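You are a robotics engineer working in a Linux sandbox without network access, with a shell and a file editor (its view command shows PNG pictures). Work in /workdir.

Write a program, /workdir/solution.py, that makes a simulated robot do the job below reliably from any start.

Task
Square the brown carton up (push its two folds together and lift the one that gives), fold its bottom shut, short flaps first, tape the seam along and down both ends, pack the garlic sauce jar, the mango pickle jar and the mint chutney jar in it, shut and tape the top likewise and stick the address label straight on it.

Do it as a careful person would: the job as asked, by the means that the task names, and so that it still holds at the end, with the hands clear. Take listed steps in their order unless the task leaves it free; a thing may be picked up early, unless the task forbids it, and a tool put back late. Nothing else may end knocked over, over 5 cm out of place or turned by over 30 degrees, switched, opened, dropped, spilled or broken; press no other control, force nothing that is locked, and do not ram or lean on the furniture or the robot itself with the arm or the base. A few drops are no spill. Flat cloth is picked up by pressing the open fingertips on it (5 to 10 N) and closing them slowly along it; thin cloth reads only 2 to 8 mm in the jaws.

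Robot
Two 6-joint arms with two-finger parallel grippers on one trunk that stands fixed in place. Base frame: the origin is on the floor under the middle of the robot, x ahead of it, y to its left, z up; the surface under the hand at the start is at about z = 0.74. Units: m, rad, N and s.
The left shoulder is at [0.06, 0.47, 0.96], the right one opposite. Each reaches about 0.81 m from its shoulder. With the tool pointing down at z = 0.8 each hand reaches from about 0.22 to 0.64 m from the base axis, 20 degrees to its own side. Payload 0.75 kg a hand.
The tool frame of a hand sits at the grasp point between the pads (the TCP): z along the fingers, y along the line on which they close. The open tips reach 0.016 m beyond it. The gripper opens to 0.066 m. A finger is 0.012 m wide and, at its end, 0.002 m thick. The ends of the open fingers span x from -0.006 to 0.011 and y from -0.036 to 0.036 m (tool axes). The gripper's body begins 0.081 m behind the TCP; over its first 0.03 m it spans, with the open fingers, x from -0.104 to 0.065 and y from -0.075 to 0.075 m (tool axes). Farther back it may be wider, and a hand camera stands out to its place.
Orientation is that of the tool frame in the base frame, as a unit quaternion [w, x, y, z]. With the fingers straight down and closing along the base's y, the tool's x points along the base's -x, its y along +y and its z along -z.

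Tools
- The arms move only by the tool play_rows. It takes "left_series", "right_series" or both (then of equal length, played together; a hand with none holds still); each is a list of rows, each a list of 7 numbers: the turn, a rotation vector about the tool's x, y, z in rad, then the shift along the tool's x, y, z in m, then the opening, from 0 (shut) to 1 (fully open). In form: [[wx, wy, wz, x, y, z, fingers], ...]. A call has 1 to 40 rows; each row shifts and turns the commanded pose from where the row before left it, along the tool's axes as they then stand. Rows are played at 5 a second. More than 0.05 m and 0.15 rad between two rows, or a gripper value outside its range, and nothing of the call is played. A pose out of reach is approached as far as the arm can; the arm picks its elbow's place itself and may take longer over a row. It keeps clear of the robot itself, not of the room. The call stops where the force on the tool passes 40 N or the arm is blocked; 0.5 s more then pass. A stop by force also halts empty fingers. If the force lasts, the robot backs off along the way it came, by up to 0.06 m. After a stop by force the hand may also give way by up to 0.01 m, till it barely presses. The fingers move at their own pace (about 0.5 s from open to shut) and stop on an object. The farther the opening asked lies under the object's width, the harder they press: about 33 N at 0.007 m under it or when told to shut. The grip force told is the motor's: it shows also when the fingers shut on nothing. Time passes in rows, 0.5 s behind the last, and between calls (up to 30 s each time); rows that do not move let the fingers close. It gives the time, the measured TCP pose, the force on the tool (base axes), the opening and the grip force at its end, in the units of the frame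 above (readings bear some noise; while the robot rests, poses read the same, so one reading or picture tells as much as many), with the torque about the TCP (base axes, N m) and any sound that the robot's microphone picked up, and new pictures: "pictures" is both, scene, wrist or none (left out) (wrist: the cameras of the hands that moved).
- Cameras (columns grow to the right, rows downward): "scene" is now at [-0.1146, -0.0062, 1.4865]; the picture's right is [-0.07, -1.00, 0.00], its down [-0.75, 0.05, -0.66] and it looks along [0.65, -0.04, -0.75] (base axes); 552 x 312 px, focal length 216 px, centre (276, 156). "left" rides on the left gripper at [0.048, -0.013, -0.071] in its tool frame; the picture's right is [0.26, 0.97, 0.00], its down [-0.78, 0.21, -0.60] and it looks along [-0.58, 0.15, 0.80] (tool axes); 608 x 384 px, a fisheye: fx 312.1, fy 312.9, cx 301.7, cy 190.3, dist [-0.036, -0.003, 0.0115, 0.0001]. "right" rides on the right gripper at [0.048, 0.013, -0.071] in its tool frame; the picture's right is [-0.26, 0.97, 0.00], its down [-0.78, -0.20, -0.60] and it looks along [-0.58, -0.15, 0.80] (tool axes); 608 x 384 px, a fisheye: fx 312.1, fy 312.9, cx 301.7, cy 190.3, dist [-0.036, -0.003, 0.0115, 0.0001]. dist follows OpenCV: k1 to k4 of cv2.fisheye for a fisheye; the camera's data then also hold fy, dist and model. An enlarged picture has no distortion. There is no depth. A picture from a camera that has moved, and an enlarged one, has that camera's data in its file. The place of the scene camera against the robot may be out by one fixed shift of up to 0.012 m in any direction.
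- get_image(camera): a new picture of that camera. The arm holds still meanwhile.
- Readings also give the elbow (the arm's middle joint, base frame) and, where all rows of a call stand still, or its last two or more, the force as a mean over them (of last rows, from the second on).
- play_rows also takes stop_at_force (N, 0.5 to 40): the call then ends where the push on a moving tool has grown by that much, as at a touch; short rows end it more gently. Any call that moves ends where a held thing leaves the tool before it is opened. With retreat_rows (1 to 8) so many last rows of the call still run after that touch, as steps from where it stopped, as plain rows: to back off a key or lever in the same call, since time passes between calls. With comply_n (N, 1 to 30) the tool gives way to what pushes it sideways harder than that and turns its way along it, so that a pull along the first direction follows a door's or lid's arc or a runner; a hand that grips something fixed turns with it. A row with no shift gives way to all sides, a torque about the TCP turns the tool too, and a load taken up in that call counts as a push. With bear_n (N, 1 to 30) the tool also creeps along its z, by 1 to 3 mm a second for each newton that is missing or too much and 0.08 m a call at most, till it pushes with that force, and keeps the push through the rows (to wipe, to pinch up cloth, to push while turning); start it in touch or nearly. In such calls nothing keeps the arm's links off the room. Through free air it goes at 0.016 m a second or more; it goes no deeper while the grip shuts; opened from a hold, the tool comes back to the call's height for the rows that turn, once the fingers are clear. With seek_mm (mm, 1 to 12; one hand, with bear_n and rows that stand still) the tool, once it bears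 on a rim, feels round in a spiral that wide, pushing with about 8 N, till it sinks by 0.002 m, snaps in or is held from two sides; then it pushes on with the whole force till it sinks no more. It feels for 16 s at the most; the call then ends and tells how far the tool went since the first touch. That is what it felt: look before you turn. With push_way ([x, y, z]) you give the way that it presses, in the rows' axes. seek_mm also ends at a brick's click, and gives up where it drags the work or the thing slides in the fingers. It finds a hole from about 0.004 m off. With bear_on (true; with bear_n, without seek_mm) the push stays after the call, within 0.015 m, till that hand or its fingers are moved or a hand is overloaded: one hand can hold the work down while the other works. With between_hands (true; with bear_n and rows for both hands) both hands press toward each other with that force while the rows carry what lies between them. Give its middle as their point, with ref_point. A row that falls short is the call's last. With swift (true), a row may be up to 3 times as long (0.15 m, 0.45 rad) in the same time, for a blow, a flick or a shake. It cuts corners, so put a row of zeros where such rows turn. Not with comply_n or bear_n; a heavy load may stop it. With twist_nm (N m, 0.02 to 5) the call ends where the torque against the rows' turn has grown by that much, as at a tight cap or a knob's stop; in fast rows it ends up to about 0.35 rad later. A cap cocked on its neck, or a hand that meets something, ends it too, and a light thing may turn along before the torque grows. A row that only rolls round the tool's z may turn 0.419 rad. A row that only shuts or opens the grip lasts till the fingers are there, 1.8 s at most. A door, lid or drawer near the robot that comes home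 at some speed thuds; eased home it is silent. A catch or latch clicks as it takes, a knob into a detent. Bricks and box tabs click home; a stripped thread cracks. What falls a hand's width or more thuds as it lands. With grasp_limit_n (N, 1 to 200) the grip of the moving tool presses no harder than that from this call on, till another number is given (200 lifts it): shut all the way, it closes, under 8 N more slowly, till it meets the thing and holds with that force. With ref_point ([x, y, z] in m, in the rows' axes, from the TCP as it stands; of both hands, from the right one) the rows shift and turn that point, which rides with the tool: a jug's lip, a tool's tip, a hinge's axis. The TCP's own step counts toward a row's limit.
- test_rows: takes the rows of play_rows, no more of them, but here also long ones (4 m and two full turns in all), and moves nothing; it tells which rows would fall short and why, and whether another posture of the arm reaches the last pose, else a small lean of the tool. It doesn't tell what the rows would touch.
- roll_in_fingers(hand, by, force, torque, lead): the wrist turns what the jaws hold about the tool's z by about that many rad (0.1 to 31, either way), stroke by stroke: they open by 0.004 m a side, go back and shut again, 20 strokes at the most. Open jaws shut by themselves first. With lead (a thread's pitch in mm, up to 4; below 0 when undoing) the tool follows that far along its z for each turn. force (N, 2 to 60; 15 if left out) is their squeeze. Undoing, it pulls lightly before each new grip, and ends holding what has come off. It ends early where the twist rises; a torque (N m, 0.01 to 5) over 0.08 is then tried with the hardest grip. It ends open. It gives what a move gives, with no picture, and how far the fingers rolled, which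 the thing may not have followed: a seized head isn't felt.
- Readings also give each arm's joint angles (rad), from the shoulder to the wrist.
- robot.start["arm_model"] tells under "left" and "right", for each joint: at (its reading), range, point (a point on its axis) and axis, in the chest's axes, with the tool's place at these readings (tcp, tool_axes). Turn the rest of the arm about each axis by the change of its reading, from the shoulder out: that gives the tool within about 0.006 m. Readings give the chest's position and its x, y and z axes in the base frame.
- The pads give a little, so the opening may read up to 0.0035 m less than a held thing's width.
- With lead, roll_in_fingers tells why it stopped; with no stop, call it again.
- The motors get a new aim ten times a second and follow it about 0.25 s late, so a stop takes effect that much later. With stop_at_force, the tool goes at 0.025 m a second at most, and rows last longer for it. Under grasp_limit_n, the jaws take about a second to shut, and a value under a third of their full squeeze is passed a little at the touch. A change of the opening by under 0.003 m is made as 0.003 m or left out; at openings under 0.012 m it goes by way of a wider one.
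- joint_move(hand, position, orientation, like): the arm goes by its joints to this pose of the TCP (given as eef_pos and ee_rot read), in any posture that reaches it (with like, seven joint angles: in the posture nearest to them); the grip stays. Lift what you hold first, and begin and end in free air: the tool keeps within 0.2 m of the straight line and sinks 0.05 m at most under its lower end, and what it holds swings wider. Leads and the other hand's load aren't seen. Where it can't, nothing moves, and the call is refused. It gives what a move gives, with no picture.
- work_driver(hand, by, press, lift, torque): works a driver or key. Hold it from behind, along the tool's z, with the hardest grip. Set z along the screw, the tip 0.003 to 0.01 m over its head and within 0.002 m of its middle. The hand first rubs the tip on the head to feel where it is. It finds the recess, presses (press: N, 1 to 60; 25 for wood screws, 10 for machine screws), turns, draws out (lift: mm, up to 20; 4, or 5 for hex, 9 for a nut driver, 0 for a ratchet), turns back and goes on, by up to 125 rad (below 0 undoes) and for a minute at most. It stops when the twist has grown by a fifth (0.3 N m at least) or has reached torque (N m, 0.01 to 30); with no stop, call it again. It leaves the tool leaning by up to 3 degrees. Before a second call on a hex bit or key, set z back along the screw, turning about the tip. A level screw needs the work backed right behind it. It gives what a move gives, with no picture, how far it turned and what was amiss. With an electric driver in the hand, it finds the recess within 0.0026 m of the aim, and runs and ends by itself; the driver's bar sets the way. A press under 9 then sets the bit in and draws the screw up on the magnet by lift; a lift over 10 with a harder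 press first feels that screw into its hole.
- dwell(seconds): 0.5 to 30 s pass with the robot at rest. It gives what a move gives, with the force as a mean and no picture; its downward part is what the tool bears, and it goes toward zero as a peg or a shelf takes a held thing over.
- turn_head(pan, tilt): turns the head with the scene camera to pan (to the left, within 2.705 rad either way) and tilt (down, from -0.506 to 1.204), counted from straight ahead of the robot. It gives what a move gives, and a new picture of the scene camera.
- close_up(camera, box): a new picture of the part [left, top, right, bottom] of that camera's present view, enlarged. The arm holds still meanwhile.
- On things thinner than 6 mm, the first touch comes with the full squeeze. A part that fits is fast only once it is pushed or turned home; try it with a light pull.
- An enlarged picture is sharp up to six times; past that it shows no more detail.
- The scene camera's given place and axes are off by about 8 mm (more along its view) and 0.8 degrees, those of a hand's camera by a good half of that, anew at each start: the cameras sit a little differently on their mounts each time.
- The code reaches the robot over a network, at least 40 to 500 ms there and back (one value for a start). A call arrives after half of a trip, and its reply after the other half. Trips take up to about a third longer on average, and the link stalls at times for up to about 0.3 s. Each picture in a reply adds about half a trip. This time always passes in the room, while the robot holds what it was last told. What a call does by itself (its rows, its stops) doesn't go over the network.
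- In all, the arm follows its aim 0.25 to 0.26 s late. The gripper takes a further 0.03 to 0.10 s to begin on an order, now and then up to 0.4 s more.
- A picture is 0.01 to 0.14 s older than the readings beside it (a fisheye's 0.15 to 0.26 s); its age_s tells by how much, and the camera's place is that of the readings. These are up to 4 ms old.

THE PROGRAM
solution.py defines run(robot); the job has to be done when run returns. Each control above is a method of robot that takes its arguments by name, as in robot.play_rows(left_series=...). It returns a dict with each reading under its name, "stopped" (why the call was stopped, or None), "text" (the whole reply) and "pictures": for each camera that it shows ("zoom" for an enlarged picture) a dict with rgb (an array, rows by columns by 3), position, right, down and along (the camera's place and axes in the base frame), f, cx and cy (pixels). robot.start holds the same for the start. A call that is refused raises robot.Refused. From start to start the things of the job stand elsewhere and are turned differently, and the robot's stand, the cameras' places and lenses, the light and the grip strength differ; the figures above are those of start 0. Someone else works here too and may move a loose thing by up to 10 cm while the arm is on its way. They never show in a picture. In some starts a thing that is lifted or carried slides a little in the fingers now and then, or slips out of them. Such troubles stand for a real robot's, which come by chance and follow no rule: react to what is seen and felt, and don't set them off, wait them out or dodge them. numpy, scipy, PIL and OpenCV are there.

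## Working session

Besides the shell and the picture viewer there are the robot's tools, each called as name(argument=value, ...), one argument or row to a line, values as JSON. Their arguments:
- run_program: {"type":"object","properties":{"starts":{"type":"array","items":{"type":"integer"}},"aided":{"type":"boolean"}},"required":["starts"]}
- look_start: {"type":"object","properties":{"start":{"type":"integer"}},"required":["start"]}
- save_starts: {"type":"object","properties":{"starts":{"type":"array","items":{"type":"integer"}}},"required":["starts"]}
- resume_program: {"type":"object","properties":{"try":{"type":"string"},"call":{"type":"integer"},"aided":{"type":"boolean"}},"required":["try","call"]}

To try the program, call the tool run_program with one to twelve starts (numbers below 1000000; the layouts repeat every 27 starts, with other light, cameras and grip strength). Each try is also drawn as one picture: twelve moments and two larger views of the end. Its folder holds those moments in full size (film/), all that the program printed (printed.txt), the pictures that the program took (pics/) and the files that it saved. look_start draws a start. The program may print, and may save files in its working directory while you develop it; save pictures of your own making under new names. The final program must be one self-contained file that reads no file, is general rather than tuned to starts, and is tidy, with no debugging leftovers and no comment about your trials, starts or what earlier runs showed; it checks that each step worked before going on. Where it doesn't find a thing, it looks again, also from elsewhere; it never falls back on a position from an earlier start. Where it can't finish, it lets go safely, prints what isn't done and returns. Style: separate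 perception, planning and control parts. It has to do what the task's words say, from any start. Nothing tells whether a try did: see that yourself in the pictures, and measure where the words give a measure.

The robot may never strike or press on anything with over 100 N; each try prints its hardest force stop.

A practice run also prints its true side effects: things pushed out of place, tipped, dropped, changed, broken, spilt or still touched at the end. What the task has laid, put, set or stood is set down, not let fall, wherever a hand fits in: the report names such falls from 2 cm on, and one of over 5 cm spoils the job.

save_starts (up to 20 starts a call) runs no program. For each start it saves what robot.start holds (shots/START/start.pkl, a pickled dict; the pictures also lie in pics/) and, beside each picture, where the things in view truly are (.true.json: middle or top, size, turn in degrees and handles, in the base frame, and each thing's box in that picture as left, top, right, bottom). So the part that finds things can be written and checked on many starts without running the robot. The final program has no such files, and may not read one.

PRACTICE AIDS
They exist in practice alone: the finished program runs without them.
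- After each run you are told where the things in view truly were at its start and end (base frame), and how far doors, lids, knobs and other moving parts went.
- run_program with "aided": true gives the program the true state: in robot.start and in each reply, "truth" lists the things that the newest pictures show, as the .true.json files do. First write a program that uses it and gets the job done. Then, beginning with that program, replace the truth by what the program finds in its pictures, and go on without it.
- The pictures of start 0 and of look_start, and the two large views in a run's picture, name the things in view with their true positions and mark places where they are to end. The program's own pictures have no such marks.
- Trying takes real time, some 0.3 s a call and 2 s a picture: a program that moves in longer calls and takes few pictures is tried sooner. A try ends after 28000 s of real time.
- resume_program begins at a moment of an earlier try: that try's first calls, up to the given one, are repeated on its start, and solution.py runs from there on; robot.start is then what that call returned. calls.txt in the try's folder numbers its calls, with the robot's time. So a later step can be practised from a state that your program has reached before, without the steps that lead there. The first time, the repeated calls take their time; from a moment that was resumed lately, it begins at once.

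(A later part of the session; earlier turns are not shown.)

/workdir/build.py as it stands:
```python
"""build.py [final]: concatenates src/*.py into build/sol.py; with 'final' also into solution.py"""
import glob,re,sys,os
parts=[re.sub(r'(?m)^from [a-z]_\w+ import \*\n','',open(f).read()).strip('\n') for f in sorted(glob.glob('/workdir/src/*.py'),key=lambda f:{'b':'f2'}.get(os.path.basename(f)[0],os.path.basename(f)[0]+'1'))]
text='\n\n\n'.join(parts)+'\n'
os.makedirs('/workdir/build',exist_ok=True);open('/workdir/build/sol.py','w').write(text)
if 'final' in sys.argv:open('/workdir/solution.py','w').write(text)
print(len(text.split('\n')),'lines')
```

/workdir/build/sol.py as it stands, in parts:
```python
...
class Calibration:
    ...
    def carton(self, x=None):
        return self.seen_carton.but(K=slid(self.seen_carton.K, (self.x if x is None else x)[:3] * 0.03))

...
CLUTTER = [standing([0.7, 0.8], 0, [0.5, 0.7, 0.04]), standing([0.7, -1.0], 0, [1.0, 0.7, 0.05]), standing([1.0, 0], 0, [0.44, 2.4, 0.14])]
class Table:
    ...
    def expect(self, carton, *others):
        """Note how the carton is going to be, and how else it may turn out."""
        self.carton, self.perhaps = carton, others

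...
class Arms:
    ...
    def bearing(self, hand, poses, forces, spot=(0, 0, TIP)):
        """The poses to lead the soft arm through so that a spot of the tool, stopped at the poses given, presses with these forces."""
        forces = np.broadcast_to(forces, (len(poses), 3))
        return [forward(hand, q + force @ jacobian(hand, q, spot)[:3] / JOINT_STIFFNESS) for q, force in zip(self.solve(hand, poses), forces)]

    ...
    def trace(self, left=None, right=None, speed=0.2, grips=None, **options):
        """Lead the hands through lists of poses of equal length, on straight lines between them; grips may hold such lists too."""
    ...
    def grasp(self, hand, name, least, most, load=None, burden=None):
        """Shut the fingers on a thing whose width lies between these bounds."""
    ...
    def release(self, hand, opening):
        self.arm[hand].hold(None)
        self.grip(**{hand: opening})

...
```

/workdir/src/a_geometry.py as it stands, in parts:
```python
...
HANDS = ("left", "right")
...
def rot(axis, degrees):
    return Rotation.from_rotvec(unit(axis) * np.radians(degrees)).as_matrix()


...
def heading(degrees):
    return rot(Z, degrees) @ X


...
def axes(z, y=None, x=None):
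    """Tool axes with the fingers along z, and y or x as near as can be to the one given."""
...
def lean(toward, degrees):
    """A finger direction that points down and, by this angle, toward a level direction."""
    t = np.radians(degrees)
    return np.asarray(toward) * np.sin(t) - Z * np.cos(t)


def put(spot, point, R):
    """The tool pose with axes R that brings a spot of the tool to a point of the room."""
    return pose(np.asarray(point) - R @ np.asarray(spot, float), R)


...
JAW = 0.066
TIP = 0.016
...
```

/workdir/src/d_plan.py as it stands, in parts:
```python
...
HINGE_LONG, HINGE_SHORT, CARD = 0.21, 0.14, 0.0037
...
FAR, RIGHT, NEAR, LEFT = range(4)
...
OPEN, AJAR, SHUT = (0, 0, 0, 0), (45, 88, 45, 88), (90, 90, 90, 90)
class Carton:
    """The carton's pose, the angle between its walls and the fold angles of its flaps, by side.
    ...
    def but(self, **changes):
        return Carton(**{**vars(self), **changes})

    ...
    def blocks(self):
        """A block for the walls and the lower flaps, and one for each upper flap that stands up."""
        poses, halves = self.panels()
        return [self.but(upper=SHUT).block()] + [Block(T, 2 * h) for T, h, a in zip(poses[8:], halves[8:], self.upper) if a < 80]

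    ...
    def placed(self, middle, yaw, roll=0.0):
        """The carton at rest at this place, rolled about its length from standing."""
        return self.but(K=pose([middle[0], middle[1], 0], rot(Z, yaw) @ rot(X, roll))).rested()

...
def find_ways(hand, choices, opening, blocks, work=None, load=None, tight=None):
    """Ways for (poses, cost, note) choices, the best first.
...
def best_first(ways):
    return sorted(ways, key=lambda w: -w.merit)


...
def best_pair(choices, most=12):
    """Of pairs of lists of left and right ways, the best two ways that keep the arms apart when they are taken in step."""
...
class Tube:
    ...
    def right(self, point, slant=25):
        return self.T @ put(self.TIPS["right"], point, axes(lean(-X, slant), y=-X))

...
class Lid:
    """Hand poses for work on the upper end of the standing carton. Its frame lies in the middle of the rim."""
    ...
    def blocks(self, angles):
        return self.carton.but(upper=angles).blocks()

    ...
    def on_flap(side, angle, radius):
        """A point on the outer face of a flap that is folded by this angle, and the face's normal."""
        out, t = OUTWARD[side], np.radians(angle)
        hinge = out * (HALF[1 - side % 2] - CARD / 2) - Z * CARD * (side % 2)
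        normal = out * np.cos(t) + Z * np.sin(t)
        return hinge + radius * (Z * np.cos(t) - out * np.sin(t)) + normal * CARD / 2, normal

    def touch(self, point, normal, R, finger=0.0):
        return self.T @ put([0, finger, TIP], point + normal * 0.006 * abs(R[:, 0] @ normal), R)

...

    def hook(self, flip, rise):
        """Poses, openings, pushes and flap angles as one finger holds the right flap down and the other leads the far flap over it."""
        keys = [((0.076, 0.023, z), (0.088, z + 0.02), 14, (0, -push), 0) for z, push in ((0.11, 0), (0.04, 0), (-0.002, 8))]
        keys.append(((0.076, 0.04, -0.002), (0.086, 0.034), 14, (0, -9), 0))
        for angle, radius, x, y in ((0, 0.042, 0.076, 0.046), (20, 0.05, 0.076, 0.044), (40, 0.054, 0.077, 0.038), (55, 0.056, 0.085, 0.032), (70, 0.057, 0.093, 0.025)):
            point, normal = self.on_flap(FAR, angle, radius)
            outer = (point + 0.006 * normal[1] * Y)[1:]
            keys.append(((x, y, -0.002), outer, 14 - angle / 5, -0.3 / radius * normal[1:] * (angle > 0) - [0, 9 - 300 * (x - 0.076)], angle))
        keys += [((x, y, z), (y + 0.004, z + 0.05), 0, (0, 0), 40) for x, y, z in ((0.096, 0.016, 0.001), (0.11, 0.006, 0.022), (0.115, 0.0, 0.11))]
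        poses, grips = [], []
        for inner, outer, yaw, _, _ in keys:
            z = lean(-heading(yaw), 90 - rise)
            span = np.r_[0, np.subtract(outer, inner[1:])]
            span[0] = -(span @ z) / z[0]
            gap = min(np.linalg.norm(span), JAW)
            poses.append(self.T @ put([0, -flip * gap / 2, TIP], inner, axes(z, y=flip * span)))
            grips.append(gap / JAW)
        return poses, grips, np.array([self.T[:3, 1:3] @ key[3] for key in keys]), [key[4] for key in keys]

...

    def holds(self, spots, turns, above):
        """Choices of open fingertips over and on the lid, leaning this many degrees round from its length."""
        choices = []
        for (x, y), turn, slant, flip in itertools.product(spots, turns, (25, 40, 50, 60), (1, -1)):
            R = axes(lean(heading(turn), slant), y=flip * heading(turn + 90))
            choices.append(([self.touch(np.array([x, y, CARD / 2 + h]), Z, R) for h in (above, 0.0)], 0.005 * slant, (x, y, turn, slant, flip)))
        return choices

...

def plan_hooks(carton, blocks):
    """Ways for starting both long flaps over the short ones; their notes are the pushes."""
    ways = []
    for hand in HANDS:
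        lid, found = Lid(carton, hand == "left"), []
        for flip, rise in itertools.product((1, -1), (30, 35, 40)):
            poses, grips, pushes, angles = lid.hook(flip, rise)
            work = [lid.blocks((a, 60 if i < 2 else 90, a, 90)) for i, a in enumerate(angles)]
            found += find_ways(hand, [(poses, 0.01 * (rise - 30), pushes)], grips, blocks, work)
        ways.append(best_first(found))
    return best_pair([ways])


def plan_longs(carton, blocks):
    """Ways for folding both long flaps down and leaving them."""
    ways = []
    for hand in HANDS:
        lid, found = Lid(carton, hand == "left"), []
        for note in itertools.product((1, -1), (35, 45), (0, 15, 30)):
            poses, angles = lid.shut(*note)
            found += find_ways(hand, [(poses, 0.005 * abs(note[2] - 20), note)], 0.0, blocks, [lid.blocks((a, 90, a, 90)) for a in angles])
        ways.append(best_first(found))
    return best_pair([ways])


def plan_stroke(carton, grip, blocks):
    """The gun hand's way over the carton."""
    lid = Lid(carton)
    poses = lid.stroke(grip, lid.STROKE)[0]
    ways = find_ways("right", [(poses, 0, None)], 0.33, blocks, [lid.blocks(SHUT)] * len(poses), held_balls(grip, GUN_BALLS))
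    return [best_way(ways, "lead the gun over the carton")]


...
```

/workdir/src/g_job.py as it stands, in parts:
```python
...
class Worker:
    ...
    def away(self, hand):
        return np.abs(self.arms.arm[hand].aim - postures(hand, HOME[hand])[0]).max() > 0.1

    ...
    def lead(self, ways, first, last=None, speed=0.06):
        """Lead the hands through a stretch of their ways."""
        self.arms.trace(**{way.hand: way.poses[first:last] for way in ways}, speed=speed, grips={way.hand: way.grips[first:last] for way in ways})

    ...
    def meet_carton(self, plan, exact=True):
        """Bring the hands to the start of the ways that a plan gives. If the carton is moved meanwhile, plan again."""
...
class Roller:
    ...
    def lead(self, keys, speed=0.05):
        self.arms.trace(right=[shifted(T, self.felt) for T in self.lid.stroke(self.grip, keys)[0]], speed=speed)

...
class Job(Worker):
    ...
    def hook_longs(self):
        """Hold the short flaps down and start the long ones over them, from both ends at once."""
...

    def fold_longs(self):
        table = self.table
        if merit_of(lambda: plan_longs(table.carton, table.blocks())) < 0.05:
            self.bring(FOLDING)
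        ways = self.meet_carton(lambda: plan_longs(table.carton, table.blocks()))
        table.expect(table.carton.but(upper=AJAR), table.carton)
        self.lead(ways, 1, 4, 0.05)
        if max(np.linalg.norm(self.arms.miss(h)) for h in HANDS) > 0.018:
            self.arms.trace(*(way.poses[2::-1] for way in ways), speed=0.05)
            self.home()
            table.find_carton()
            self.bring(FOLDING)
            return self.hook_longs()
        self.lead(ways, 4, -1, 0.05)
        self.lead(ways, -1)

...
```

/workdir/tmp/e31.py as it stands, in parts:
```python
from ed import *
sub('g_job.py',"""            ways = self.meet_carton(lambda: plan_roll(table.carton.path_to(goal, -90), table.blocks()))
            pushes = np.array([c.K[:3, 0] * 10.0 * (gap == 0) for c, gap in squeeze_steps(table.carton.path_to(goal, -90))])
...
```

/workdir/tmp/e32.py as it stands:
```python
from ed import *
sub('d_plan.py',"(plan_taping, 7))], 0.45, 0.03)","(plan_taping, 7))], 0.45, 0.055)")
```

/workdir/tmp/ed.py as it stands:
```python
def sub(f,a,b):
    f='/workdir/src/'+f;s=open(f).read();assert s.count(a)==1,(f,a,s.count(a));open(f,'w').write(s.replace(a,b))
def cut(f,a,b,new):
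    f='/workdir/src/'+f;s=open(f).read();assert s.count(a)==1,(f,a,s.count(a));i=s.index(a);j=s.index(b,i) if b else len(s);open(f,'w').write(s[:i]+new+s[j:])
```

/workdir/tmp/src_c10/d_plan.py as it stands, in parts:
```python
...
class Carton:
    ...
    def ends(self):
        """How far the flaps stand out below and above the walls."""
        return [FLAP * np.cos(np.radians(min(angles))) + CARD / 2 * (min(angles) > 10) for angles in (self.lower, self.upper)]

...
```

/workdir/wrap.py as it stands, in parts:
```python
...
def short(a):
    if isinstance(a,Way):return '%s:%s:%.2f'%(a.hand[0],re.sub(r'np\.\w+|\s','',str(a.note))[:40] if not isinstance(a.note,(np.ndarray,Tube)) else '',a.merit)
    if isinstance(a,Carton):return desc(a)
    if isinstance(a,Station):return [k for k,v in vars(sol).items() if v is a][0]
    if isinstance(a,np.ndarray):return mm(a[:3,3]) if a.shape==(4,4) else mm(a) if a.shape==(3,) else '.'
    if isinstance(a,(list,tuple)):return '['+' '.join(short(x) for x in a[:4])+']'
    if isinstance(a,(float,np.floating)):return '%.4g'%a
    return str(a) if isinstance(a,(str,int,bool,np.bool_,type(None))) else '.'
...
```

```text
truly, at the start (base frame, m): brown carton middle [0.459, -0.13, 0.742], turned -109.0 degrees; garlic sauce jar middle [0.478, 0.107, 0.782], turned -176.0 degrees; brown carton inside top [0.416, -0.116, 0.813], turned -109.0 degrees; mango pickle jar middle [0.398, 0.101, 0.782], turned -176.0 degrees; mint chutney jar middle [0.318, 0.095, 0.782], turned -176.0 degrees; address label middle [0.593, 0.193, 0.815], turned -96.0 degrees; brown carton left bottom flap middle [0.392, -0.071, 0.748], turned to 0.0 degrees (shut 90.0, open 0.0); brown carton front bottom flap middle [0.377, -0.103, 0.742], turned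 to 0.0 degrees (shut 90.0, open 0.0); brown carton left wall middle [0.47, -0.097, 0.748], turned to 2.0 degrees (shut 90.0, open 0.0); brown carton back bottom flap middle [0.332, -0.235, 0.751], turned to 0.0 degrees (shut 90.0, open 0.0); preserves board middle [0.398, 0.101, 0.744], turned -176.0 degrees; brown carton back wall middle [0.414, -0.263, 0.751], turned to 178.0 degrees (shut 90.0, open 0.0); brown carton left top flap middle [0.548, -0.124, 0.748], turned to 0.0 degrees (shut 90.0, open 0.0); brown carton front top flap middle [0.54, -0.158, 0.742], turned to 0.0 degrees (shut 90.0, open 0.0); brown carton back top flap middle [0.496, -0.291, 0.751], turned to 0.0 degrees (shut 90.0, open 0.0); label feeder middle [0.626, 0.189, 0.777], turned -96.0 degrees
truly, at the end (base frame, m): brown carton middle [0.258, -0.268, 0.877], turned -121.0 degrees; garlic sauce jar middle [0.478, 0.107, 0.782], turned -176.0 degrees; brown carton inside top [0.324, -0.308, 0.913], turned -121.0 degrees; mango pickle jar middle [0.398, 0.101, 0.782], turned -176.0 degrees; mint chutney jar middle [0.318, 0.095, 0.782], turned -176.0 degrees; address label middle [0.593, 0.193, 0.815], turned -96.0 degrees; red tape gun middle [0.475, -0.476, 0.815], turned -11.0 degrees; brown carton back wall middle [0.38, -0.342, 0.861], turned to 90.1 degrees (shut 90.0, open 0.0); brown carton back top flap middle [0.372, -0.337, 0.775], turned to 0.8 degrees (shut 90.0, open 0.0); brown carton right wall middle [0.264, -0.396, 0.869], turned to 89.9 degrees (shut 90.0, open 0.0); brown carton right top flap middle [0.256, -0.391, 0.787], turned to -0.0 degrees (shut 90.0, open 0.0); brown carton back bottom flap middle [0.375, -0.339, 0.945], turned to 25.1 degrees (shut 90.0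, open 0.0); brown carton right bottom flap middle [0.287, -0.369, 0.92], turned to 83.0 degrees (shut 90.0, open 0.0); brown carton left bottom flap middle [0.361, -0.247, 0.92], turned to 83.1 degrees (shut 90.0, open 0.0); brown carton left wall middle [0.375, -0.214, 0.869], turned to 89.9 degrees (shut 90.0, open 0.0); brown carton left top flap middle [0.367, -0.209, 0.787], turned to 1.2 degrees (shut 90.0, open 0.0)
truly, parts that move: brown carton left bottom flap turns from 90 (shut) to 0 (open) degrees: 0 at the start, 0 to 87 on the way, 83.1 at the end; brown carton front bottom flap turns from 90 (shut) to 0 (open) degrees: 0 at the start, 0 to 30.5 on the way, 25.8 at the end; brown carton left wall turns from 90 (shut) to 0 (open) degrees: 2 at the start, 2 to 135 on the way, 89.9 at the end; brown carton back bottom flap turns from 90 (shut) to 0 (open) degrees: 0 at the start, 0 to 47.9 on the way, 25.1 at the end; brown carton back wall turns from 90 (shut) to 0 (open) degrees: 178 at the start, 45 to 178 on the way, 90.1 at the end; brown carton left top flap turns from 90 (shut) to 0 (open) degrees: 0 at the start, 0 to 1.2 on the way, 1.2 at the end; brown carton front top flap turns from 90 (shut) to 0 (open) degrees: 0 at the start, -0.9 to 3.7 on the way, -0 at the end; brown carton back top flap turns from 90 (shut) to 0 (open) degrees: 0 at the start, -0.1 to 1.1 on the way, 0.8 at the end
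09:57:56 [239] Trouble in folding the bottom shut: the carton is not to be seen as it should be
[246] Trouble in folding the bottom shut: the tape gun is not to be seen
[254] Trouble in folding the bottom shut: the tape gun is not to be seen
[263] Trouble in folding the bottom shut: the tape gun is not to be seen
[270] Trouble in folding the bottom shut: the tape gun is not to be seen
[285] Trouble in letting go: stopped in row 4 (right hand): the arm was blocked (hand on something outside)
steps 0:136 1:378 2:455 cpu 61 10:13:38

start 262: the program ran to its end; ended at 297 s after 174 calls; force stops 6, the hardest at 40 N; side effects: carton left bottom is still touched; carton back bottom is still touched; carton right bottom is still touched; picture: runs/089_start262/film.png
truly, at the start (base frame, m): brown carton middle [0.515, -0.033, 0.742], turned -96.0 degrees; garlic sauce jar middle [0.336, 0.34, 0.782], turned -98.0 degrees; brown carton inside top [0.471, -0.028, 0.813], turned -96.0 degrees; mango pickle jar middle [0.325, 0.261, 0.782], turned -98.0 degrees; mint chutney jar middle [0.313, 0.181, 0.782], turned -98.0 degrees; address label middle [0.485, 0.258, 0.815], turned -86.0 degrees; brown carton left bottom flap middle [0.437, 0.011, 0.748], turned to 0.0 degrees (shut 90.0, open 0.0); brown carton front bottom flap middle [0.43, -0.024, 0.742], turned to 0.0 degrees (shut 90.0, open 0.0); brown carton back bottom flap middle [0.414, -0.163, 0.751], turned to 0.0 degrees (shut 90.0, open 0.0); label feeder middle [0.518, 0.26, 0.777], turned -86.0 degrees; brown carton left wall middle [0.519, 0.002, 0.748], turned to 2.0 degrees (shut 90.0, open 0.0); preserves board middle [0.325, 0.261, 0.744], turned -98.0 degrees; brown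 carton back wall middle [0.5, -0.172, 0.751], turned to 178.0 degrees (shut 90.0, open 0.0); brown carton left top flap middle [0.601, -0.007, 0.748], turned to 0.0 degrees (shut 90.0, open 0.0); brown carton front top flap middle [0.601, -0.043, 0.742], turned to 0.0 degrees (shut 90.0, open 0.0); red napkin middle [0.578, 0.476, 0.755], its own corners [[0.609, 0.51, 0.741], [0.659, 0.46, 0.741], [0.622, 0.398, 0.741], [0.486, 0.552, 0.741]], 32% lying open
truly, at the end (base frame, m): brown carton middle [0.237, -0.027, 0.976], turned -105.0 degrees; garlic sauce jar middle [0.336, 0.34, 0.782], turned -98.0 degrees; brown carton inside top [0.307, -0.048, 1.019], turned -105.0 degrees; mango pickle jar middle [0.325, 0.261, 0.782], turned -98.0 degrees; mint chutney jar middle [0.313, 0.181, 0.782], turned -98.0 degrees; address label middle [0.485, 0.258, 0.815], turned -86.0 degrees; brown carton left bottom flap middle [0.325, 0.02, 1.029], turned to 83.3 degrees (shut 90.0, open 0.0); brown carton right bottom flap middle [0.288, -0.118, 1.021], turned to 84.9 degrees (shut 90.0, open 0.0); brown carton back bottom flap middle [0.358, -0.065, 1.055], turned to 30.9 degrees (shut 90.0, open 0.0); brown carton front bottom flap middle [0.25, -0.035, 1.06], turned to 21.5 degrees (shut 90.0, open 0.0); brown carton left wall middle [0.334, 0.057, 0.98], turned to 89.4 degrees (shut 90.0, open 0.0); brown carton right wall middle [0.278, -0.149, 0.97], turned to 89.4 degrees (shut 90.0, open 0.0); brown carton back wall middle [0.375, -0.066, 0.973], turned to 90.6 degrees (shut 90.0, open 0.0); brown carton left top flap middle [0.334, 0.061, 0.897], turned to 0.0 degrees (shut 90.0, open 0.0); brown carton right top flap middle [0.277, -0.145, 0.887], turned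 to -0.0 degrees (shut 90.0, open 0.0); brown carton back top flap middle [0.374, -0.061, 0.887], turned to 0.6 degrees (shut 90.0, open 0.0)
truly, parts that move: brown carton left bottom flap turns from 90 (shut) to 0 (open) degrees: 0 at the start, 0 to 88.5 on the way, 83.3 at the end; brown carton front bottom flap turns from 90 (shut) to 0 (open) degrees: 0 at the start, 0 to 44.4 on the way, 21.5 at the end; brown carton back bottom flap turns from 90 (shut) to 0 (open) degrees: 0 at the start, 0 to 39.6 on the way, 30.9 at the end; brown carton left wall turns from 90 (shut) to 0 (open) degrees: 2 at the start, 2 to 135 on the way, 89.4 at the end; brown carton back wall turns from 90 (shut) to 0 (open) degrees: 178 at the start, 45 to 178 on the way, 90.6 at the end; brown carton left top flap turns from 90 (shut) to 0 (open) degrees: 0 at the start, 0 to 0 on the way, 0 at the end; brown carton front top flap turns from 90 (shut) to 0 (open) degrees: 0 at the start, 0 to 0 on the way, 0 at the end; brown carton right bottom flap turns from 90 (shut) to 0 (open) degrees: -0 at the start, -0.1 to 88.3 on the way, 84.9 at the end
09:57:56 [144] Trouble in folding the bottom shut: stopped in row 29 (right hand): the force on the tool passed its limit at 
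[150] Trouble in folding the bottom shut: stopped in row 4 (left hand): the force on the tool passed its limit at 40
[156] Trouble in folding the bottom shut: stopped in row 4 (left hand): the force on the tool passed its limit at 40
[162] Trouble in folding the bottom shut: stopped in row 4 (left hand): the force on the tool passed its limit at 40
[168] Trouble in folding the bottom shut: stopped in row 4 (left hand): the force on the tool passed its limit at 40
[174] Trouble in letting go: stopped in row 3 (left hand): the force on the tool passed its limit at 40 N (the readi
steps 0:137 1:210 2:292 cpu 19 10:07:10
```

```bash
cd /workdir; for s in 253 257 262; do echo == $s; grep -n -A14 "> hook_longs" runs/089_start$s/log.txt | cut -c1-220; done; cat tmp/h2.py
```

```text
== 253
26: 142   266 > hook_longs
27- 142   266   > start l::1.00 r::1.00
28- 148   281   follow l e(1 -0 2) F[ 0 -1  4] g66 r e(-2 -3 2) F[2 1 6] g66| TRUE (376 -54 861) y-91.4  sq88 lb46 rb45 
29- 149   287   follow l e(-1 1 -1) F[ -1  -2 -10] g58 r e(1 -1 -0) F[12  7 -5] g58| TRUE (397 -20 874) y-101.9  sq90 bb30 fb42 lb86 rb86 
30- 150   289   follow l e(-2 2 -0) F[ 0 -2 -8] g58 r e(0 -0 -0) F[ 1  2 -7] g58| TRUE (404 -11 957) y-101.3  sq90 bb30 fb40 lb86 rb85 
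31- 155   295 PRINT Trouble in folding the bottom shut: the carton is not to be seen as it should be
32- 155   295 > recover
33- 159   295 PRINT Trouble in folding the bottom shut: the garlic sauce jar is not to be seen
34- 159   295 > recover
35- 163   295 PRINT Trouble in folding the bottom shut: the garlic sauce jar is not to be seen
36- 163   295 > recover
37- 167   295 PRINT Trouble in folding the bottom shut: the garlic sauce jar is not to be seen
38- 167   295 > recover
39- 171   295 PRINT Trouble in folding the bottom shut: the garlic sauce jar is not to be seen
40- 171   295 > give_up
== 257
22: 135   239 > hook_longs
23- 135   239   > start l::1.00 r::1.00
24- 139   252     settle right FAILED miss (-0 -3 -2) 
25- 141   254   follow l e(2 0 1) F[ 0 -1  4] g66 r e(2 -1 3) F[4 0 5] g66| TRUE (366 -60 861) y-91.1  sq88 ft2 lb46 rb46 
26- 142   260   follow l e(-2 2 0) F[ 0 -1 -9] g58 r e(2 -1 2) F[13  6 -5] g58| TRUE (399 -35 861) y-94.6  sq90 bb27 fb27 lb83 rb84 
27- 143   262   follow l e(-0 -1 1) F[ 0 -3 -8] g58 r e(2 -1 2) F[-1  2 -9] g58| TRUE (396 -35 861) y-92.9  sq90 bb27 fb24 lb83 rb84 
28- 145   268 find_carton (401 -36 861) y-92.8 sq90 stands up[30, 82, 21, 86] lo[0, 0, 0, 0] | TRUE (395 -35 860) y-92.8 z[-0.01 -0.01 -1.  ] sq90 fb24 lb83 rb84 
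29- 145   268 > fold_longs
30- 145   268   > start l:(1,45,15):0.97 r:(1,35,15):0.97
31- 152   282   follow l e(5 -8 5) F[-12   9   4] g0 r e(5 6 9) F[19  9  0] g0| TRUE (400 -39 861) y-94.7  sq90 bb43 fb43 lb86 rb86 
32- 153   284   follow l e(6 -4 11) F[ 1 -6 10] g0 r e(1 3 13) F[4 1 9] g0| TRUE (401 -38 861) y-94.8  sq89 bb84 fb86 lb90 rb89 
33- 154   286   follow l e(0 1 -4) F[ 1  0 -9] g0 r e(3 2 3) F[-18  -8  -2] g0| TRUE (399 -38 861) y-95.0  sq90 bb39 fb41 ft2 lb86 rb86 
34- 156   290 find_carton (405 -39 861) y-95.1 sq90 stands up[42, 84, 40, 88] lo[0, 0, 0, 0] | TRUE (398 -38 861) y-95.1 z[ 0. -0. -1.] sq90 bb39 fb41 rb86 
35- 156   290 == taping the bottom
36- 156   290 > bring TAPING
--
177: 457   799 > hook_longs
178- 457   799   > start l::1.00 r::1.00
179- 462   813   follow l e(1 -1 -2) F[ 1 -3  6] g66 r e(-0 -3 -1) F[3 1 6] g66| TRUE (372 -63 792) y-94.1  sq90 bb90 bt1 lb90 lt46 rb90 rt46 
180- 463   820   follow l e(2 1 -3) F[-2 -2 -9] g58 r e(-1 -1 -3) F[10  6 -8] g58| TRUE (380 -56 792) y-103.6  sq90 bb90 bt27 ft28 lb90 lt84 rb90 rt84 
181- 464   821   follow l e(-0 2 -2) F[-1 -2 -8] g58 r e(2 -1 -2) F[-1  2 -9] g58| TRUE (380 -56 792) y-103.6  sq90 bb90 bt27 ft28 lb90 lt84 rb90 rt84 
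182- 466   828 find_carton (383 -57 792) y-103.8 sq90 stands up[29, 82, 27, 86] lo[90, 90, 90, 90] | TRUE (380 -56 792) y-103.7 z[-0.   -0.02  1.  ] sq90 bt27 ft28 rt84 
183- 466   828 > fold_longs
184- 466   828   > start l:(1,35,15):0.97 r:(1,35,15):0.97
185- 472   840   follow l e(7 -5 3) F[-14  10   6] g0 r e(1 6 3) F[17  6 -1] g0| TRUE (381 -57 792) y-103.3  sq90 bb90 bt48 fb90 ft46 lt86 rb90 rt86 
186- 473   842   follow l e(2 4 7) F[ 1 -2  8] g0 r e(-2 4 7) F[ 4  2 10] g0| TRUE (380 -57 792) y-103.3  sq90 bb90 bt90 fb90 ft90 lb90 lt90 rt90 
187- 474   844   follow l e(1 2 -5) F[ 8 -9 -7] g0 r e(2 0 -2) F[-2  2 -9] g0| TRUE (380 -57 792) y-103.3  sq90 bb90 bt42 fb90 ft43 lb90 lt86 rt86 
188- 476   849 find_carton (383 -58 792) y-103.3 sq90 stands up[43, 82, 46, 90] lo[90, 90, 90, 90] | TRUE (381 -57 792) y-103.5 z[-0.   -0.02  1.  ] sq90 bt42 ft43 rt86 
189- 476   849 == taping the top
190- 476   849 > bring TAPING
191- 476   849   place [(385 -135 792) y-43.0 sq90 stands up[43, 82, 46, 90] lo[90, 90, 90, 90] 0.6063] 
== 262
26: 138   250 > hook_longs
27- 138   250   > start l::1.00 r::1.00
28- 141   262   follow l e(-0 -1 1) F[ 2 -2  4] g66 r e(0 -2 3) F[3 0 6] g66| TRUE (372 -57 861) y-90.0  sq88 lb46 rb46 
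29- 142   268   STOPPED stopped in row 29 (right hand): the force on the tool passed its limit at 40 N (the readings are from after the stop); the commanded pose is now the measured one
30- 144   270 PRINT Trouble in folding the bottom shut: stopped in row 29 (right hand): the force on the tool passed its limit at 40 N (the readings are from after the stop)
31- 144   270 > recover
32- 144   270   > withdraw left right
33- 148   274     STOPPED stopped in row 4 (left hand): the force on the tool passed its limit at 40 N (the readings are from after the stop); the commanded pose is now the measured one
34- 150   276 PRINT Trouble in folding the bottom shut: stopped in row 4 (left hand): the force on the tool passed its limit at 40 N (the readings are from after the stop)
35- 150   276 > recover
36- 150   276   > withdraw left right
37- 154   280     STOPPED stopped in row 4 (left hand): the force on the tool passed its limit at 40 N (the readings are from after the stop); the commanded pose is now the measured one
38- 156   281 PRINT Trouble in folding the bottom shut: stopped in row 4 (left hand): the force on the tool passed its limit at 40 N (the readings are from after the stop)
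39- 156   281 > recover
40- 156   281   > withdraw left right
def line(arms):
    Ti=np.linalg.inv(Lid(G.job.table.carton).T);G.robot.now=arms.reading.get('truth',[]);t=true_carton(G.robot.now)
    return ' '.join('%s%s'%(h[0],mm(Ti[:3,:3]@arms.miss(h))) for h in HANDS)+(' y%.1f sq%.0f %s'%(yaw_of(t[0][:3,0]),t[1],' '.join('%s%d'%kv for kv in sorted(t[2].items()))) if t else '')
def hook_longs(self):
    log('> hook_longs');arms, table = self.arms, self.table
    ways = self.meet_carton(lambda: plan_hooks(table.carton, table.blocks()))
    table.expect(table.carton.but(upper=(34, 85, 34, 85)), table.carton)
    self.lead(ways, 1, 2)
    for i in range(2,len(ways[0].poses)-1):
        arms.trace(*(arms.bearing(w.hand, w.poses[i:i+1], w.note[i:i+1]) for w in ways), speed=0.04, grips={w.hand: w.grips[i:i+1] for w in ways});log('key',i,line(arms))
    self.lead(ways, -1, speed=0.1)
Job.hook_longs=hook_longs
```

View /workdir/runs/089_start253/film.png

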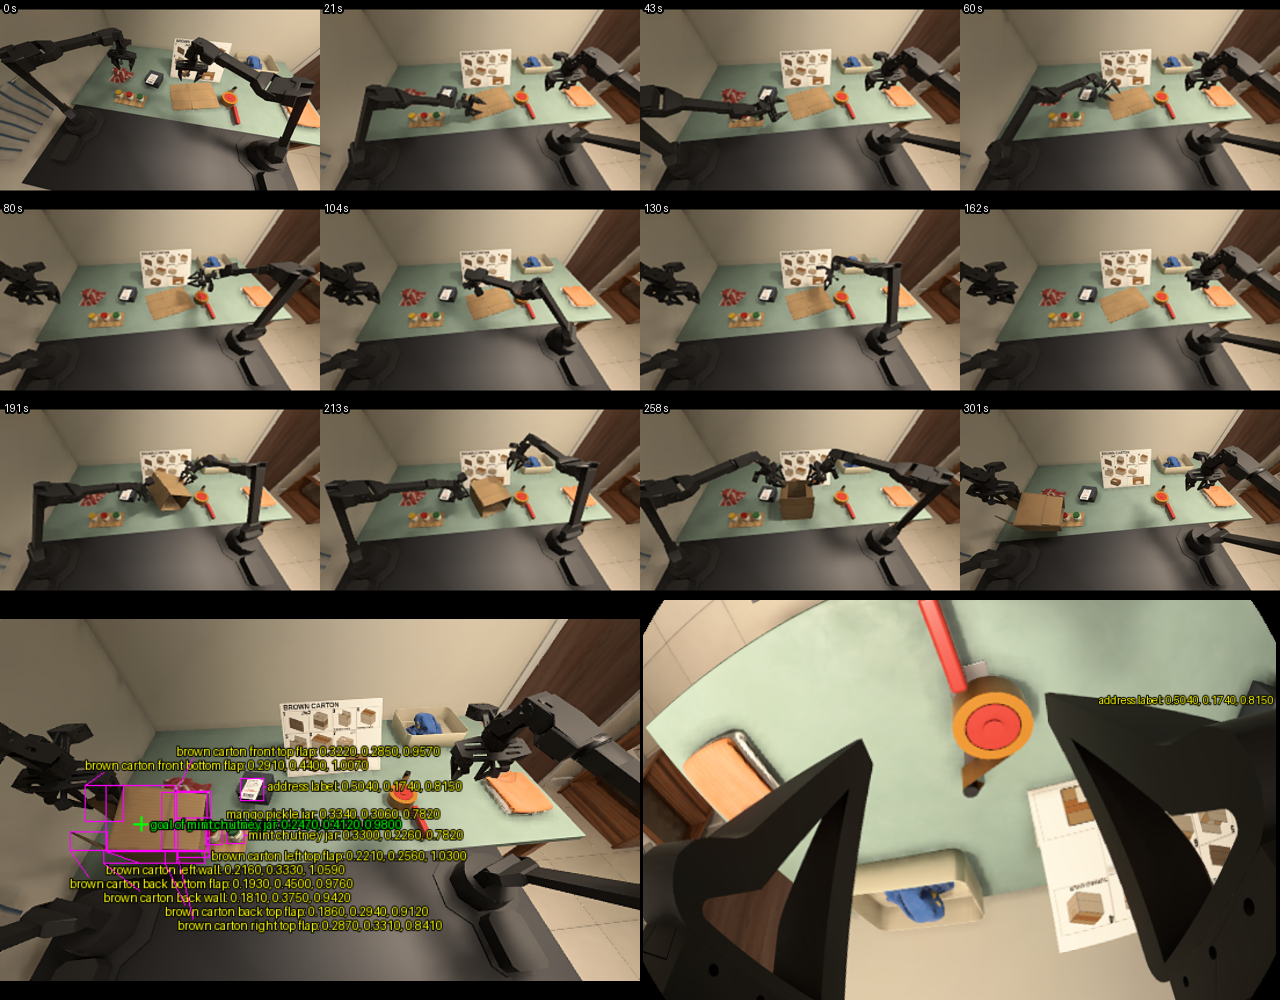

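```bash
cd /workdir && ls runs | tail -20; for d in runs/087* runs/088*; do echo $d; cut -c1-170 $d/log.txt; done; cat tmp/f1.py; python3 tmp/f1.py 086; cat tmp/v.sh
```

```text
086_start223
086_start225
086_start228
086_start233
086_start238
086_start242
087_start216
088_start216
089_start245
089_start248
089_start249
089_start251
089_start253
089_start254
089_start256
089_start257
089_start258
089_start259
089_start261
089_start262
runs/087_start216
 140   269 == folding the bottom shut
 140   269 > bring FOLDING
 140   269 > hook_longs
 140   269 > start l::1.00 r::1.00
 146   284 key 2 l(4 -1 10) r(-3 -0 11) y-91.4 sq89 lb96 rb95
 147   286 key 3 l(2 1 13) r(-4 -2 12) y-84.6 sq87 bb5 bt4 lb94 rb93
 148   288 key 4 l(5 -4 13) r(-2 1 14) y-83.6 sq88 bb10 bt1 fb3 lb90 rb91
 149   289 key 5 l(9 -11 14) r(2 7 16) y-87.0 sq89 bb22 bt1 fb18 lb93 rb93
 150   291 key 6 l(10 -10 14) r(1 9 16) y-92.6 sq90 bb36 bt2 fb39 lb96 rb94
 151   293 STOPPED stopped in row 2 (right hand): the held thing left the tool; the commanded pose is now the measured one
 154   297 key 7 l(10 -9 15) r(0 10 17) y-98.2 sq91 bb48 bt2 fb51 lb96 rb91
 155   299 STOPPED stopped in row 2 (right hand): the held thing left the tool; the commanded pose is now the measured one
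 158   302 key 8 l(9 -7 17) r(-2 7 17) y-105.4 sq92 bb59 bt3 fb62 lb93 rb93
 159   304 key 9 l(3 -4 11) r(1 4 11) y-105.9 sq92 bb45 bt2 fb47 lb91 rb89
 160   306 key 10 l(-1 1 2) r(0 -0 2) y-107.5 sq90 bb29 fb30 lb84 rb84
 163   314 find_carton (374 -54 861) y-105.6 sq90 stands up[30, 78, 28, 88] lo[0, 0, 0, 0] | TRUE (370 -56 861) y-105.7 z[ 0.  0. -1.] sq90 bb27 fb30 rb84 
 163   314 > fold_longs
 163   314   > start l:(1,35,15):0.97 r:(1,35,15):0.97
 172   334 find_carton (377 -57 861) y-106.0 sq90 stands up[45, 82, 43, 90] lo[0, 0, 0, 0] | TRUE (374 -60 861) y-106.2 z[ 0.  0. -1.] sq90 bb42 fb42 rb86 
 172   334 stop
runs/088_start216
 140   269 == folding the bottom shut
 140   269 > bring FOLDING
 140   269 > hook_longs
 140   269 > start l::1.00 r::1.00
 146   284 key 2 l(4 -1 10) r(-3 -0 11) y-91.4 sq89 lb96 rb95
 147   286 key 3 l(2 2 13) r(-4 -3 13) y-85.9 sq87 bb4 bt2 lb94 rb93
 148   287 key 4 l(5 -4 13) r(-3 -1 14) y-83.9 sq88 bb8 bt1 fb4 lb91 rb92
 149   289 key 5 l(9 -11 13) r(1 9 16) y-86.8 sq88 bb19 fb24 lb94 rb93
 150   291 key 6 l(10 -11 14) r(1 9 16) y-89.6 sq87 bb35 fb43 lb96 rb94
 151   293 STOPPED stopped in row 2 (right hand): the held thing left the tool; the commanded pose is now the measured one
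 154   297 key 7 l(10 -8 12) r(-1 5 13) y-94.2 sq87 bb52 bt2 fb56 lb96 rb95
 155   298 key 8 l(16 -14 14) r(-8 1 14) y-95.6 sq87 bb60 fb68 lb90 rb98
 156   300 STOPPED stopped in row 2 (right hand): the arm was blocked; the commanded pose is now the measured one
 158   302 PRINT Trouble in folding the bottom shut: stopped in row 2 (right hand): the arm was blocked
 158   302 > recover
 158   302   > withdraw left right
 160   306     STOPPED stopped in row 6 (right hand): the held thing left the tool; the commanded pose is now the measured one
 165   316   find_jar garlic sauce jar None (417 349 749) moved 0.2 | TRUE (420 348 782) y-90.0 tilt0 
 166   316   find_jar mango pickle jar None (418 269 749) moved 0.0 | TRUE (420 268 782) y-90.0 tilt0 
 168   316   find_jar mint chutney jar None (419 190 749) moved 0.0 | TRUE (420 188 782) y-90.0 tilt0 
 169   316   find_gun None (479 -483 769) y16.4 moved 0.1  
 173   316 PRINT Trouble in folding the bottom shut: the carton is not to be seen as it should be
 173   316 stop
import re,sys,glob
for d in sorted(glob.glob('/workdir/runs/%s_start*'%sys.argv[1])):
    L=open(d+'/log.txt').read().split('\n');out=[];op=None;prev=None
    for l in L:
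        if '== ' in l and 'folding' in l:out.append('\n   ')
        m=re.search(r'> (hook_longs|fold_longs|fold_shorts)',l)
        if m:op=(op or '')+{'hook_longs':'H','fold_longs':'L','fold_shorts':'S'}[m[1]]
        m=re.search(r'find_carton.*TRUE \((\S+) (\S+) \S+\) y(\S+) z\[.*\] sq\d+(.*)',l)
        if m:
            f=dict(re.findall(r'([a-z]{2})(-?\d+)',m[4]));yaw=float(m[3]);top='top' in ''.join(x for x in L[:L.index(l)] if '==' in x)
            k='t' if top else 'b'
            if op:out.append('%s(%s,%s|%+.0f)'%(op,f.get('f'+k,0),f.get('b'+k,0),(yaw-prev+90)%180-90))
            op=None;prev=yaw
    print(d[-3:],' '.join(out))
216 
    S(0,0|+1) H(17,10|-14) H(25,13|-10) H(27,14|-9) H(27,14|-9) L(20,14|-14) H(28,15|-9) H(29,15|-9) L(29,15|-6) H(30,15|-9) L(30,15|-5)
217 
    S(0,0|+1) H(12,9|-14) H(12,9|+0) H(24,15|-11) H(26,14|-9) H(27,15|-9) L(21,15|-18) H(29,16|-9) L(21,16|-15) H(28,16|-8) H(29,17|-8) L(28,18|-5) H(29,19|-9) H(30,20|-6) L(42,43|-3) 
    S(0,0|-0) H(14,19|-15) H(17,24|-10) H(17,26|-9) L(14,0|-24)
218 
    S(0,0|+1) H(16,12|-16) H(23,13|-12) H(27,14|-10) H(27,16|-10) H(28,15|-10) L(27,16|-5) H(29,19|-9) L(42,42|-4)
219 
    S(0,-1|+1) H(15,8|-15) H(27,12|-9) H(28,14|-10) L(42,42|-3) 
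    S(0,0|-0) H(11,23|-12) H(13,26|-10) L(13,26|-5) H(13,22|+0) H(14,27|-9) L(42,42|-2)
220 
    S(0,0|+1) H(15,14|-14) H(23,17|-9) H(26,18|-7) H(27,19|-7) L(43,44|-6) 
    S(0,0|-0) H(9,13|-14) H(14,22|-11) H(15,25|-9) L(43,42|-3)
221 
    S(0,0|+1) H(19,10|-14) H(25,13|-10) H(27,15|-11)
223 
    S(0,-1|+2) H(16,16|-14) H(23,18|-10) H(26,18|-10) L(25,19|-2) H(28,18|-8) L(42,42|-6) 
    S(0,1|-0) H(14,15|-14) H(16,23|-10) H(17,25|-10) H(16,26|-9) L(43,42|-4)
225 
    S(-1,-2|+4) H(13,13|-17) H(22,16|-11) H(26,16|-11) L(42,42|-1)
228 
    S(0,0|+1) H(18,12|-13) H(26,17|-10) H(26,17|-9) H(28,22|-6) H(28,22|-6) L(40,41|-2) 
    S(0,0|+0) H(16,19|-13) H(16,25|-8) H(17,26|-9) L(42,40|-2)
233 
    S(0,0|+1) H(12,12|-16) H(19,18|-12) H(25,19|-7)
238 
    S(0,0|+1) H(14,12|-16) H(21,15|-10) H(26,15|-9) H(27,16|-8) L(26,16|-5) H(28,17|-6) H(28,18|-7) H(29,18|-7) L(43,43|-4)
242 
    S(0,0|+1) H(13,13|-16) H(19,19|-10) H(24,21|-8) H(25,20|-8) H(26,21|-8) H(27,21|-7) L(42,43|-3) 
    S(0,0|+0) H(17,17|-14) H(18,23|-8) H(19,25|-8) L(16,15|-22) H(20,25|-7)
#!/bin/bash
# v.sh run start from to [grep -v pattern]
sed -n "/== $3/,/== $4/p" /workdir/runs/$1_start$2/log.txt | grep -v "> start\|> bring\|${5:-zzzz}" | sed 's/ lo\[[0-9, -]*\]//; s/z\[[^]]*\]//; s/  */ /g' | cut -c1-${W:-150}
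```

```bash
cd /workdir
cp -r src tmp/src_089; cd tmp && cat > e33.py <<'E'
from ed import *
cut('d_plan.py',"    def hook(self, flip, rise):","    def holds(self",'''    def astride(self, end, flip, inner, roll, rise, gap):
        """The pose of fingers that reach round the far flap from one end, rolled about its hinge, with the inner fingertip at a point."""
        up, normal = rot(X, roll) @ Z, rot(X, roll) @ Y
        R = axes(-(end * X * np.cos(np.radians(rise)) + up * np.sin(np.radians(rise))), y=flip * normal)
        return self.T @ put([0, -flip * gap / 2, TIP], inner * np.array([end, 1, 1]), R)

    def hook(self, end, flip, rise):
        """Poses, openings and flap angles as the inner finger holds a short flap down and the outer one tips the far flap over it; then away."""
        first = np.clip(self.carton.upper[FAR], 0, 35)
        keys = [((x, y - z * np.tan(np.radians(first)), z), max(roll, first), gap)
                for x, y, z, roll, gap in ((0.13, 0.052, 0.1, 0, 0.042), (0.095, 0.056, 0.028, 0, 0.032), (0.078, 0.061, 0.0015, 0, 0.021),
                                           (0.078, 0.061, 0.0015, 25, 0.019), (0.078, 0.061, 0.0015, 52, 0.014))]
        keys += [((0.082, 0.056, 0.004), 46, 0.03), ((0.15, 0.0, 0.06), 46, 0.036)]
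        poses = [self.astride(end, flip, inner, roll, rise, gap) for inner, roll, gap in keys]
        return poses, [gap / JAW for *_, gap in keys], [first] * 3 + [max(first, 15), 43, 43, 43]

    def crease(self, flip, rise):
        """Poses, openings and flap angles as the right hand pinches the far flap by its end, bends it well down and leaves it."""
        poses, keys = [], ((0.086, 43, 0.026), (0.086, 43, 0), (0.086, 62, 0), (0.086, 82, 0), (0.086, 42, 0), (0.086, 38, 0.03), (0.14, 38, 0.03))
        for x, angle, gap in keys:
            point, normal = self.on_flap(FAR, angle, 0.046 + (x - 0.086) * np.tan(np.radians(rise)))
            poses.append(self.astride(1, flip, point + x * X - 0.004 * Y - normal * (CARD + gap) / 2, angle + 4 * (angle > 50), rise, gap))
        return poses, [gap / JAW for *_, gap in keys], [angle for _, angle, _ in keys]

    def shut(self, flip, rise, yaw, first):
        """Poses and flap angles as the shut fingers, coming from the right, lead the far flap down from its first angle and leave it."""
        R = axes(lean(-heading(yaw), 90 - rise), y=flip * rot(Z, yaw) @ Y)
        poses, angles = [], (first, first, max(first + 8, 30), 55, 70, 85, 100, 55)
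        for angle, gap in zip(angles, (0.035, 0.008, 0, 0, 0, 0, 0, 0.05)):
            point, normal = self.on_flap(FAR, angle, 0.054)
            poses.append(self.touch(point + gap * normal + X * 0.012 * (angle / 90) ** 2, normal, R))
        return poses, angles

''')
cut('d_plan.py',"def plan_hooks(carton, blocks):","def plan_stroke(",'''def plan_hooks(carton, blocks):
    """Ways for tipping the far flap over the short ones; the right hand's goes on to crease it."""
    lid, lefts, rights = Lid(carton), [], []
    for flip, rise in itertools.product((1, -1), (40, 46)):
        poses, grips, angles = lid.hook(-1, flip, rise)
        work = [lid.blocks((a, 60 if i < 2 else 90, carton.upper[NEAR], 60 if i < 2 else 90)) for i, a in enumerate(angles)]
        lefts += find_ways("left", [(poses, 0.01 * (46 - rise), (flip, rise))], grips, blocks, work)
        for low in (20, 30):
            poses, grips, angles = (a[:-1] + b for a, b in zip(lid.hook(1, flip, rise), lid.crease(flip, low)))
            work = [lid.blocks((a, 60 if i < 2 else 90, carton.upper[NEAR], 60 if i < 2 else 90)) for i, a in enumerate(angles)]
            rights += find_ways("right", [(poses, 0.01 * (46 - rise), (flip, rise, low))], grips, blocks, work)
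    return best_pair([(best_first(lefts), best_first(rights))])


def plan_longs(carton, blocks):
    """Ways for folding both long flaps down and leaving them."""
    ways = []
    for hand, side in zip(HANDS, (NEAR, FAR)):
        lid, found = Lid(carton, hand == "left"), []
        first = np.clip(carton.upper[side], 0, 40)
        for note in itertools.product((1, -1), (35, 45), (15, 30, 40)):
            poses, angles = lid.shut(*note, first)
            cost = 0.005 * abs(note[2] - 35 + first / 2)
            found += find_ways(hand, [(poses, cost, note)], 0.0, blocks, [lid.blocks((a, 90, a, 90)) for a in angles])
        ways.append(best_first(found))
    return best_pair([ways])


''')
cut('g_job.py',"    def hook_longs(self):","    def fold_longs(self):",'''    def hook_longs(self):
        """Hold the short flaps down and tip the far flap over them, from both ends. Then crease it, so that it keeps them down."""
        arms, table = self.arms, self.table
        ways = left, right = self.meet_carton(lambda: plan_hooks(table.carton, table.blocks()))
        table.expect(table.carton.but(upper=(38, 85, table.carton.upper[NEAR], 85)), table.carton)
        self.lead(ways, 1, 2)
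        arms.trace(*(arms.bearing(way.hand, way.poses[2:5], -10.0 * Z) for way in ways), speed=0.04, grips={way.hand: way.grips[2:5] for way in ways})
        self.lead([right], 5, 7, 0.04)
        arms.grasp("right", "carton", 0.0012, 0.006)
        self.lead([left], 5)
        self.lead([right], 7, 11, 0.05)
        arms.release("right", right.grips[11])
        self.lead([right], 11)

''')
E
python3 e33.py; cd ..; python3 build.py; cat > tmp/m2.py <<'E'
import sys;sys.path.insert(0,'/workdir')
from wrap import *
for lower in (OPEN,SHUT):
  for x,y,yaw in ((0.375,-0.06,-92),(0.42,-0.06,-92),(0.375,-0.09,-85),(0.375,-0.03,-99)):
    c=Carton(np.eye(4),lower=lower,upper=(0,50,0,50)).placed((x,y),yaw)
    o=[]
    for p,cc in ((plan_shorts,c),(plan_hooks,c),(plan_longs,c.but(upper=(38,85,0,85)))):
        try:w=p(cc,CLUTTER);o.append([short(k) for k in w])
        except Trouble as e:o.append('no')
    print(lower[0],x,y,yaw,o)
E
python3 tmp/m2.py; sed -n 1,118p src/a_geometry.py | grep -A8 "^def \(axes\|put\|lean\|rot\|heading\|alike\)("
```

```text
2696 lines
0 0.375 -0.06 -92 [['l:(-1,15):0.49', 'r:(-1,15):0.49'], 'no', ['l:(1,45,15):0.90', 'r:(1,35,15):0.99']]
0 0.42 -0.06 -92 [['l:(-1,15):0.49', 'r:(-1,15):0.49'], 'no', ['l:(1,45,15):0.90', 'r:(1,35,15):0.99']]
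0 0.375 -0.09 -85 [['l:(-1,15):0.49', 'r:(-1,15):0.49'], ['l:(1,46):0.31', 'r:(1,40,20):0.94'], ['l:(1,45,30):0.97', 'r:(1,35,15):0.99']]
0 0.375 -0.03 -99 [['l:(-1,15):0.49', 'r:(-1,15):0.49'], 'no', ['l:(1,35,15):0.90', 'r:(1,35,15):0.99']]
90 0.375 -0.06 -92 [['l:(-1,15):0.49', 'r:(-1,15):0.49'], 'no', ['l:(1,45,15):0.59', 'r:(1,35,15):0.99']]
90 0.42 -0.06 -92 [['l:(-1,15):0.49', 'r:(-1,15):0.49'], 'no', ['l:(1,45,15):0.81', 'r:(1,35,15):0.99']]
90 0.375 -0.09 -85 [['l:(-1,15):0.49', 'r:(-1,15):0.49'], ['l:(1,46):0.51', 'r:(1,40,20):0.94'], ['l:(1,45,40):0.94', 'r:(1,35,15):0.99']]
90 0.375 -0.03 -99 [['l:(-1,15):0.49', 'r:(-1,15):0.49'], ['l:(-1,40):0.94', 'r:(-1,40,20):0.71'], ['l:(1,35,15):0.90', 'r:(1,35,15):0.99']]
def rot(axis, degrees):
    return Rotation.from_rotvec(unit(axis) * np.radians(degrees)).as_matrix()


def rot_exp(v):
    return Rotation.from_rotvec(np.asarray(v, float)).as_matrix()


def rot_log(R):
--
def heading(degrees):
    return rot(Z, degrees) @ X


def yaw_of(v):
    return float(np.degrees(np.arctan2(v[1], v[0])))


def pose(p, R):
--
def axes(z, y=None, x=None):
    """Tool axes with the fingers along z, and y or x as near as can be to the one given."""
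    z = unit(z)
    if y is None:
        y = np.cross(z, x)
    y = np.asarray(y, float)
    y = unit(y - z * (y @ z))
    return np.column_stack([np.cross(y, z), y, z])

--
def lean(toward, degrees):
    """A finger direction that points down and, by this angle, toward a level direction."""
    t = np.radians(degrees)
    return np.asarray(toward) * np.sin(t) - Z * np.cos(t)


def put(spot, point, R):
    """The tool pose with axes R that brings a spot of the tool to a point of the room."""
    return pose(np.asarray(point) - R @ np.asarray(spot, float), R)


def apply(T, p):
    return np.asarray(p, float) @ T[:3, :3].T + T[:3, 3]


--
def alike(A, B, times=1.0):
    """Whether two poses are within a centimetre and a tenth of a radian of each other, or so many times that."""
    distance, angle = apart(A, B)
    return distance < 0.01 * times and angle < 0.1 * times


# ======================================================================
# Arm model
```

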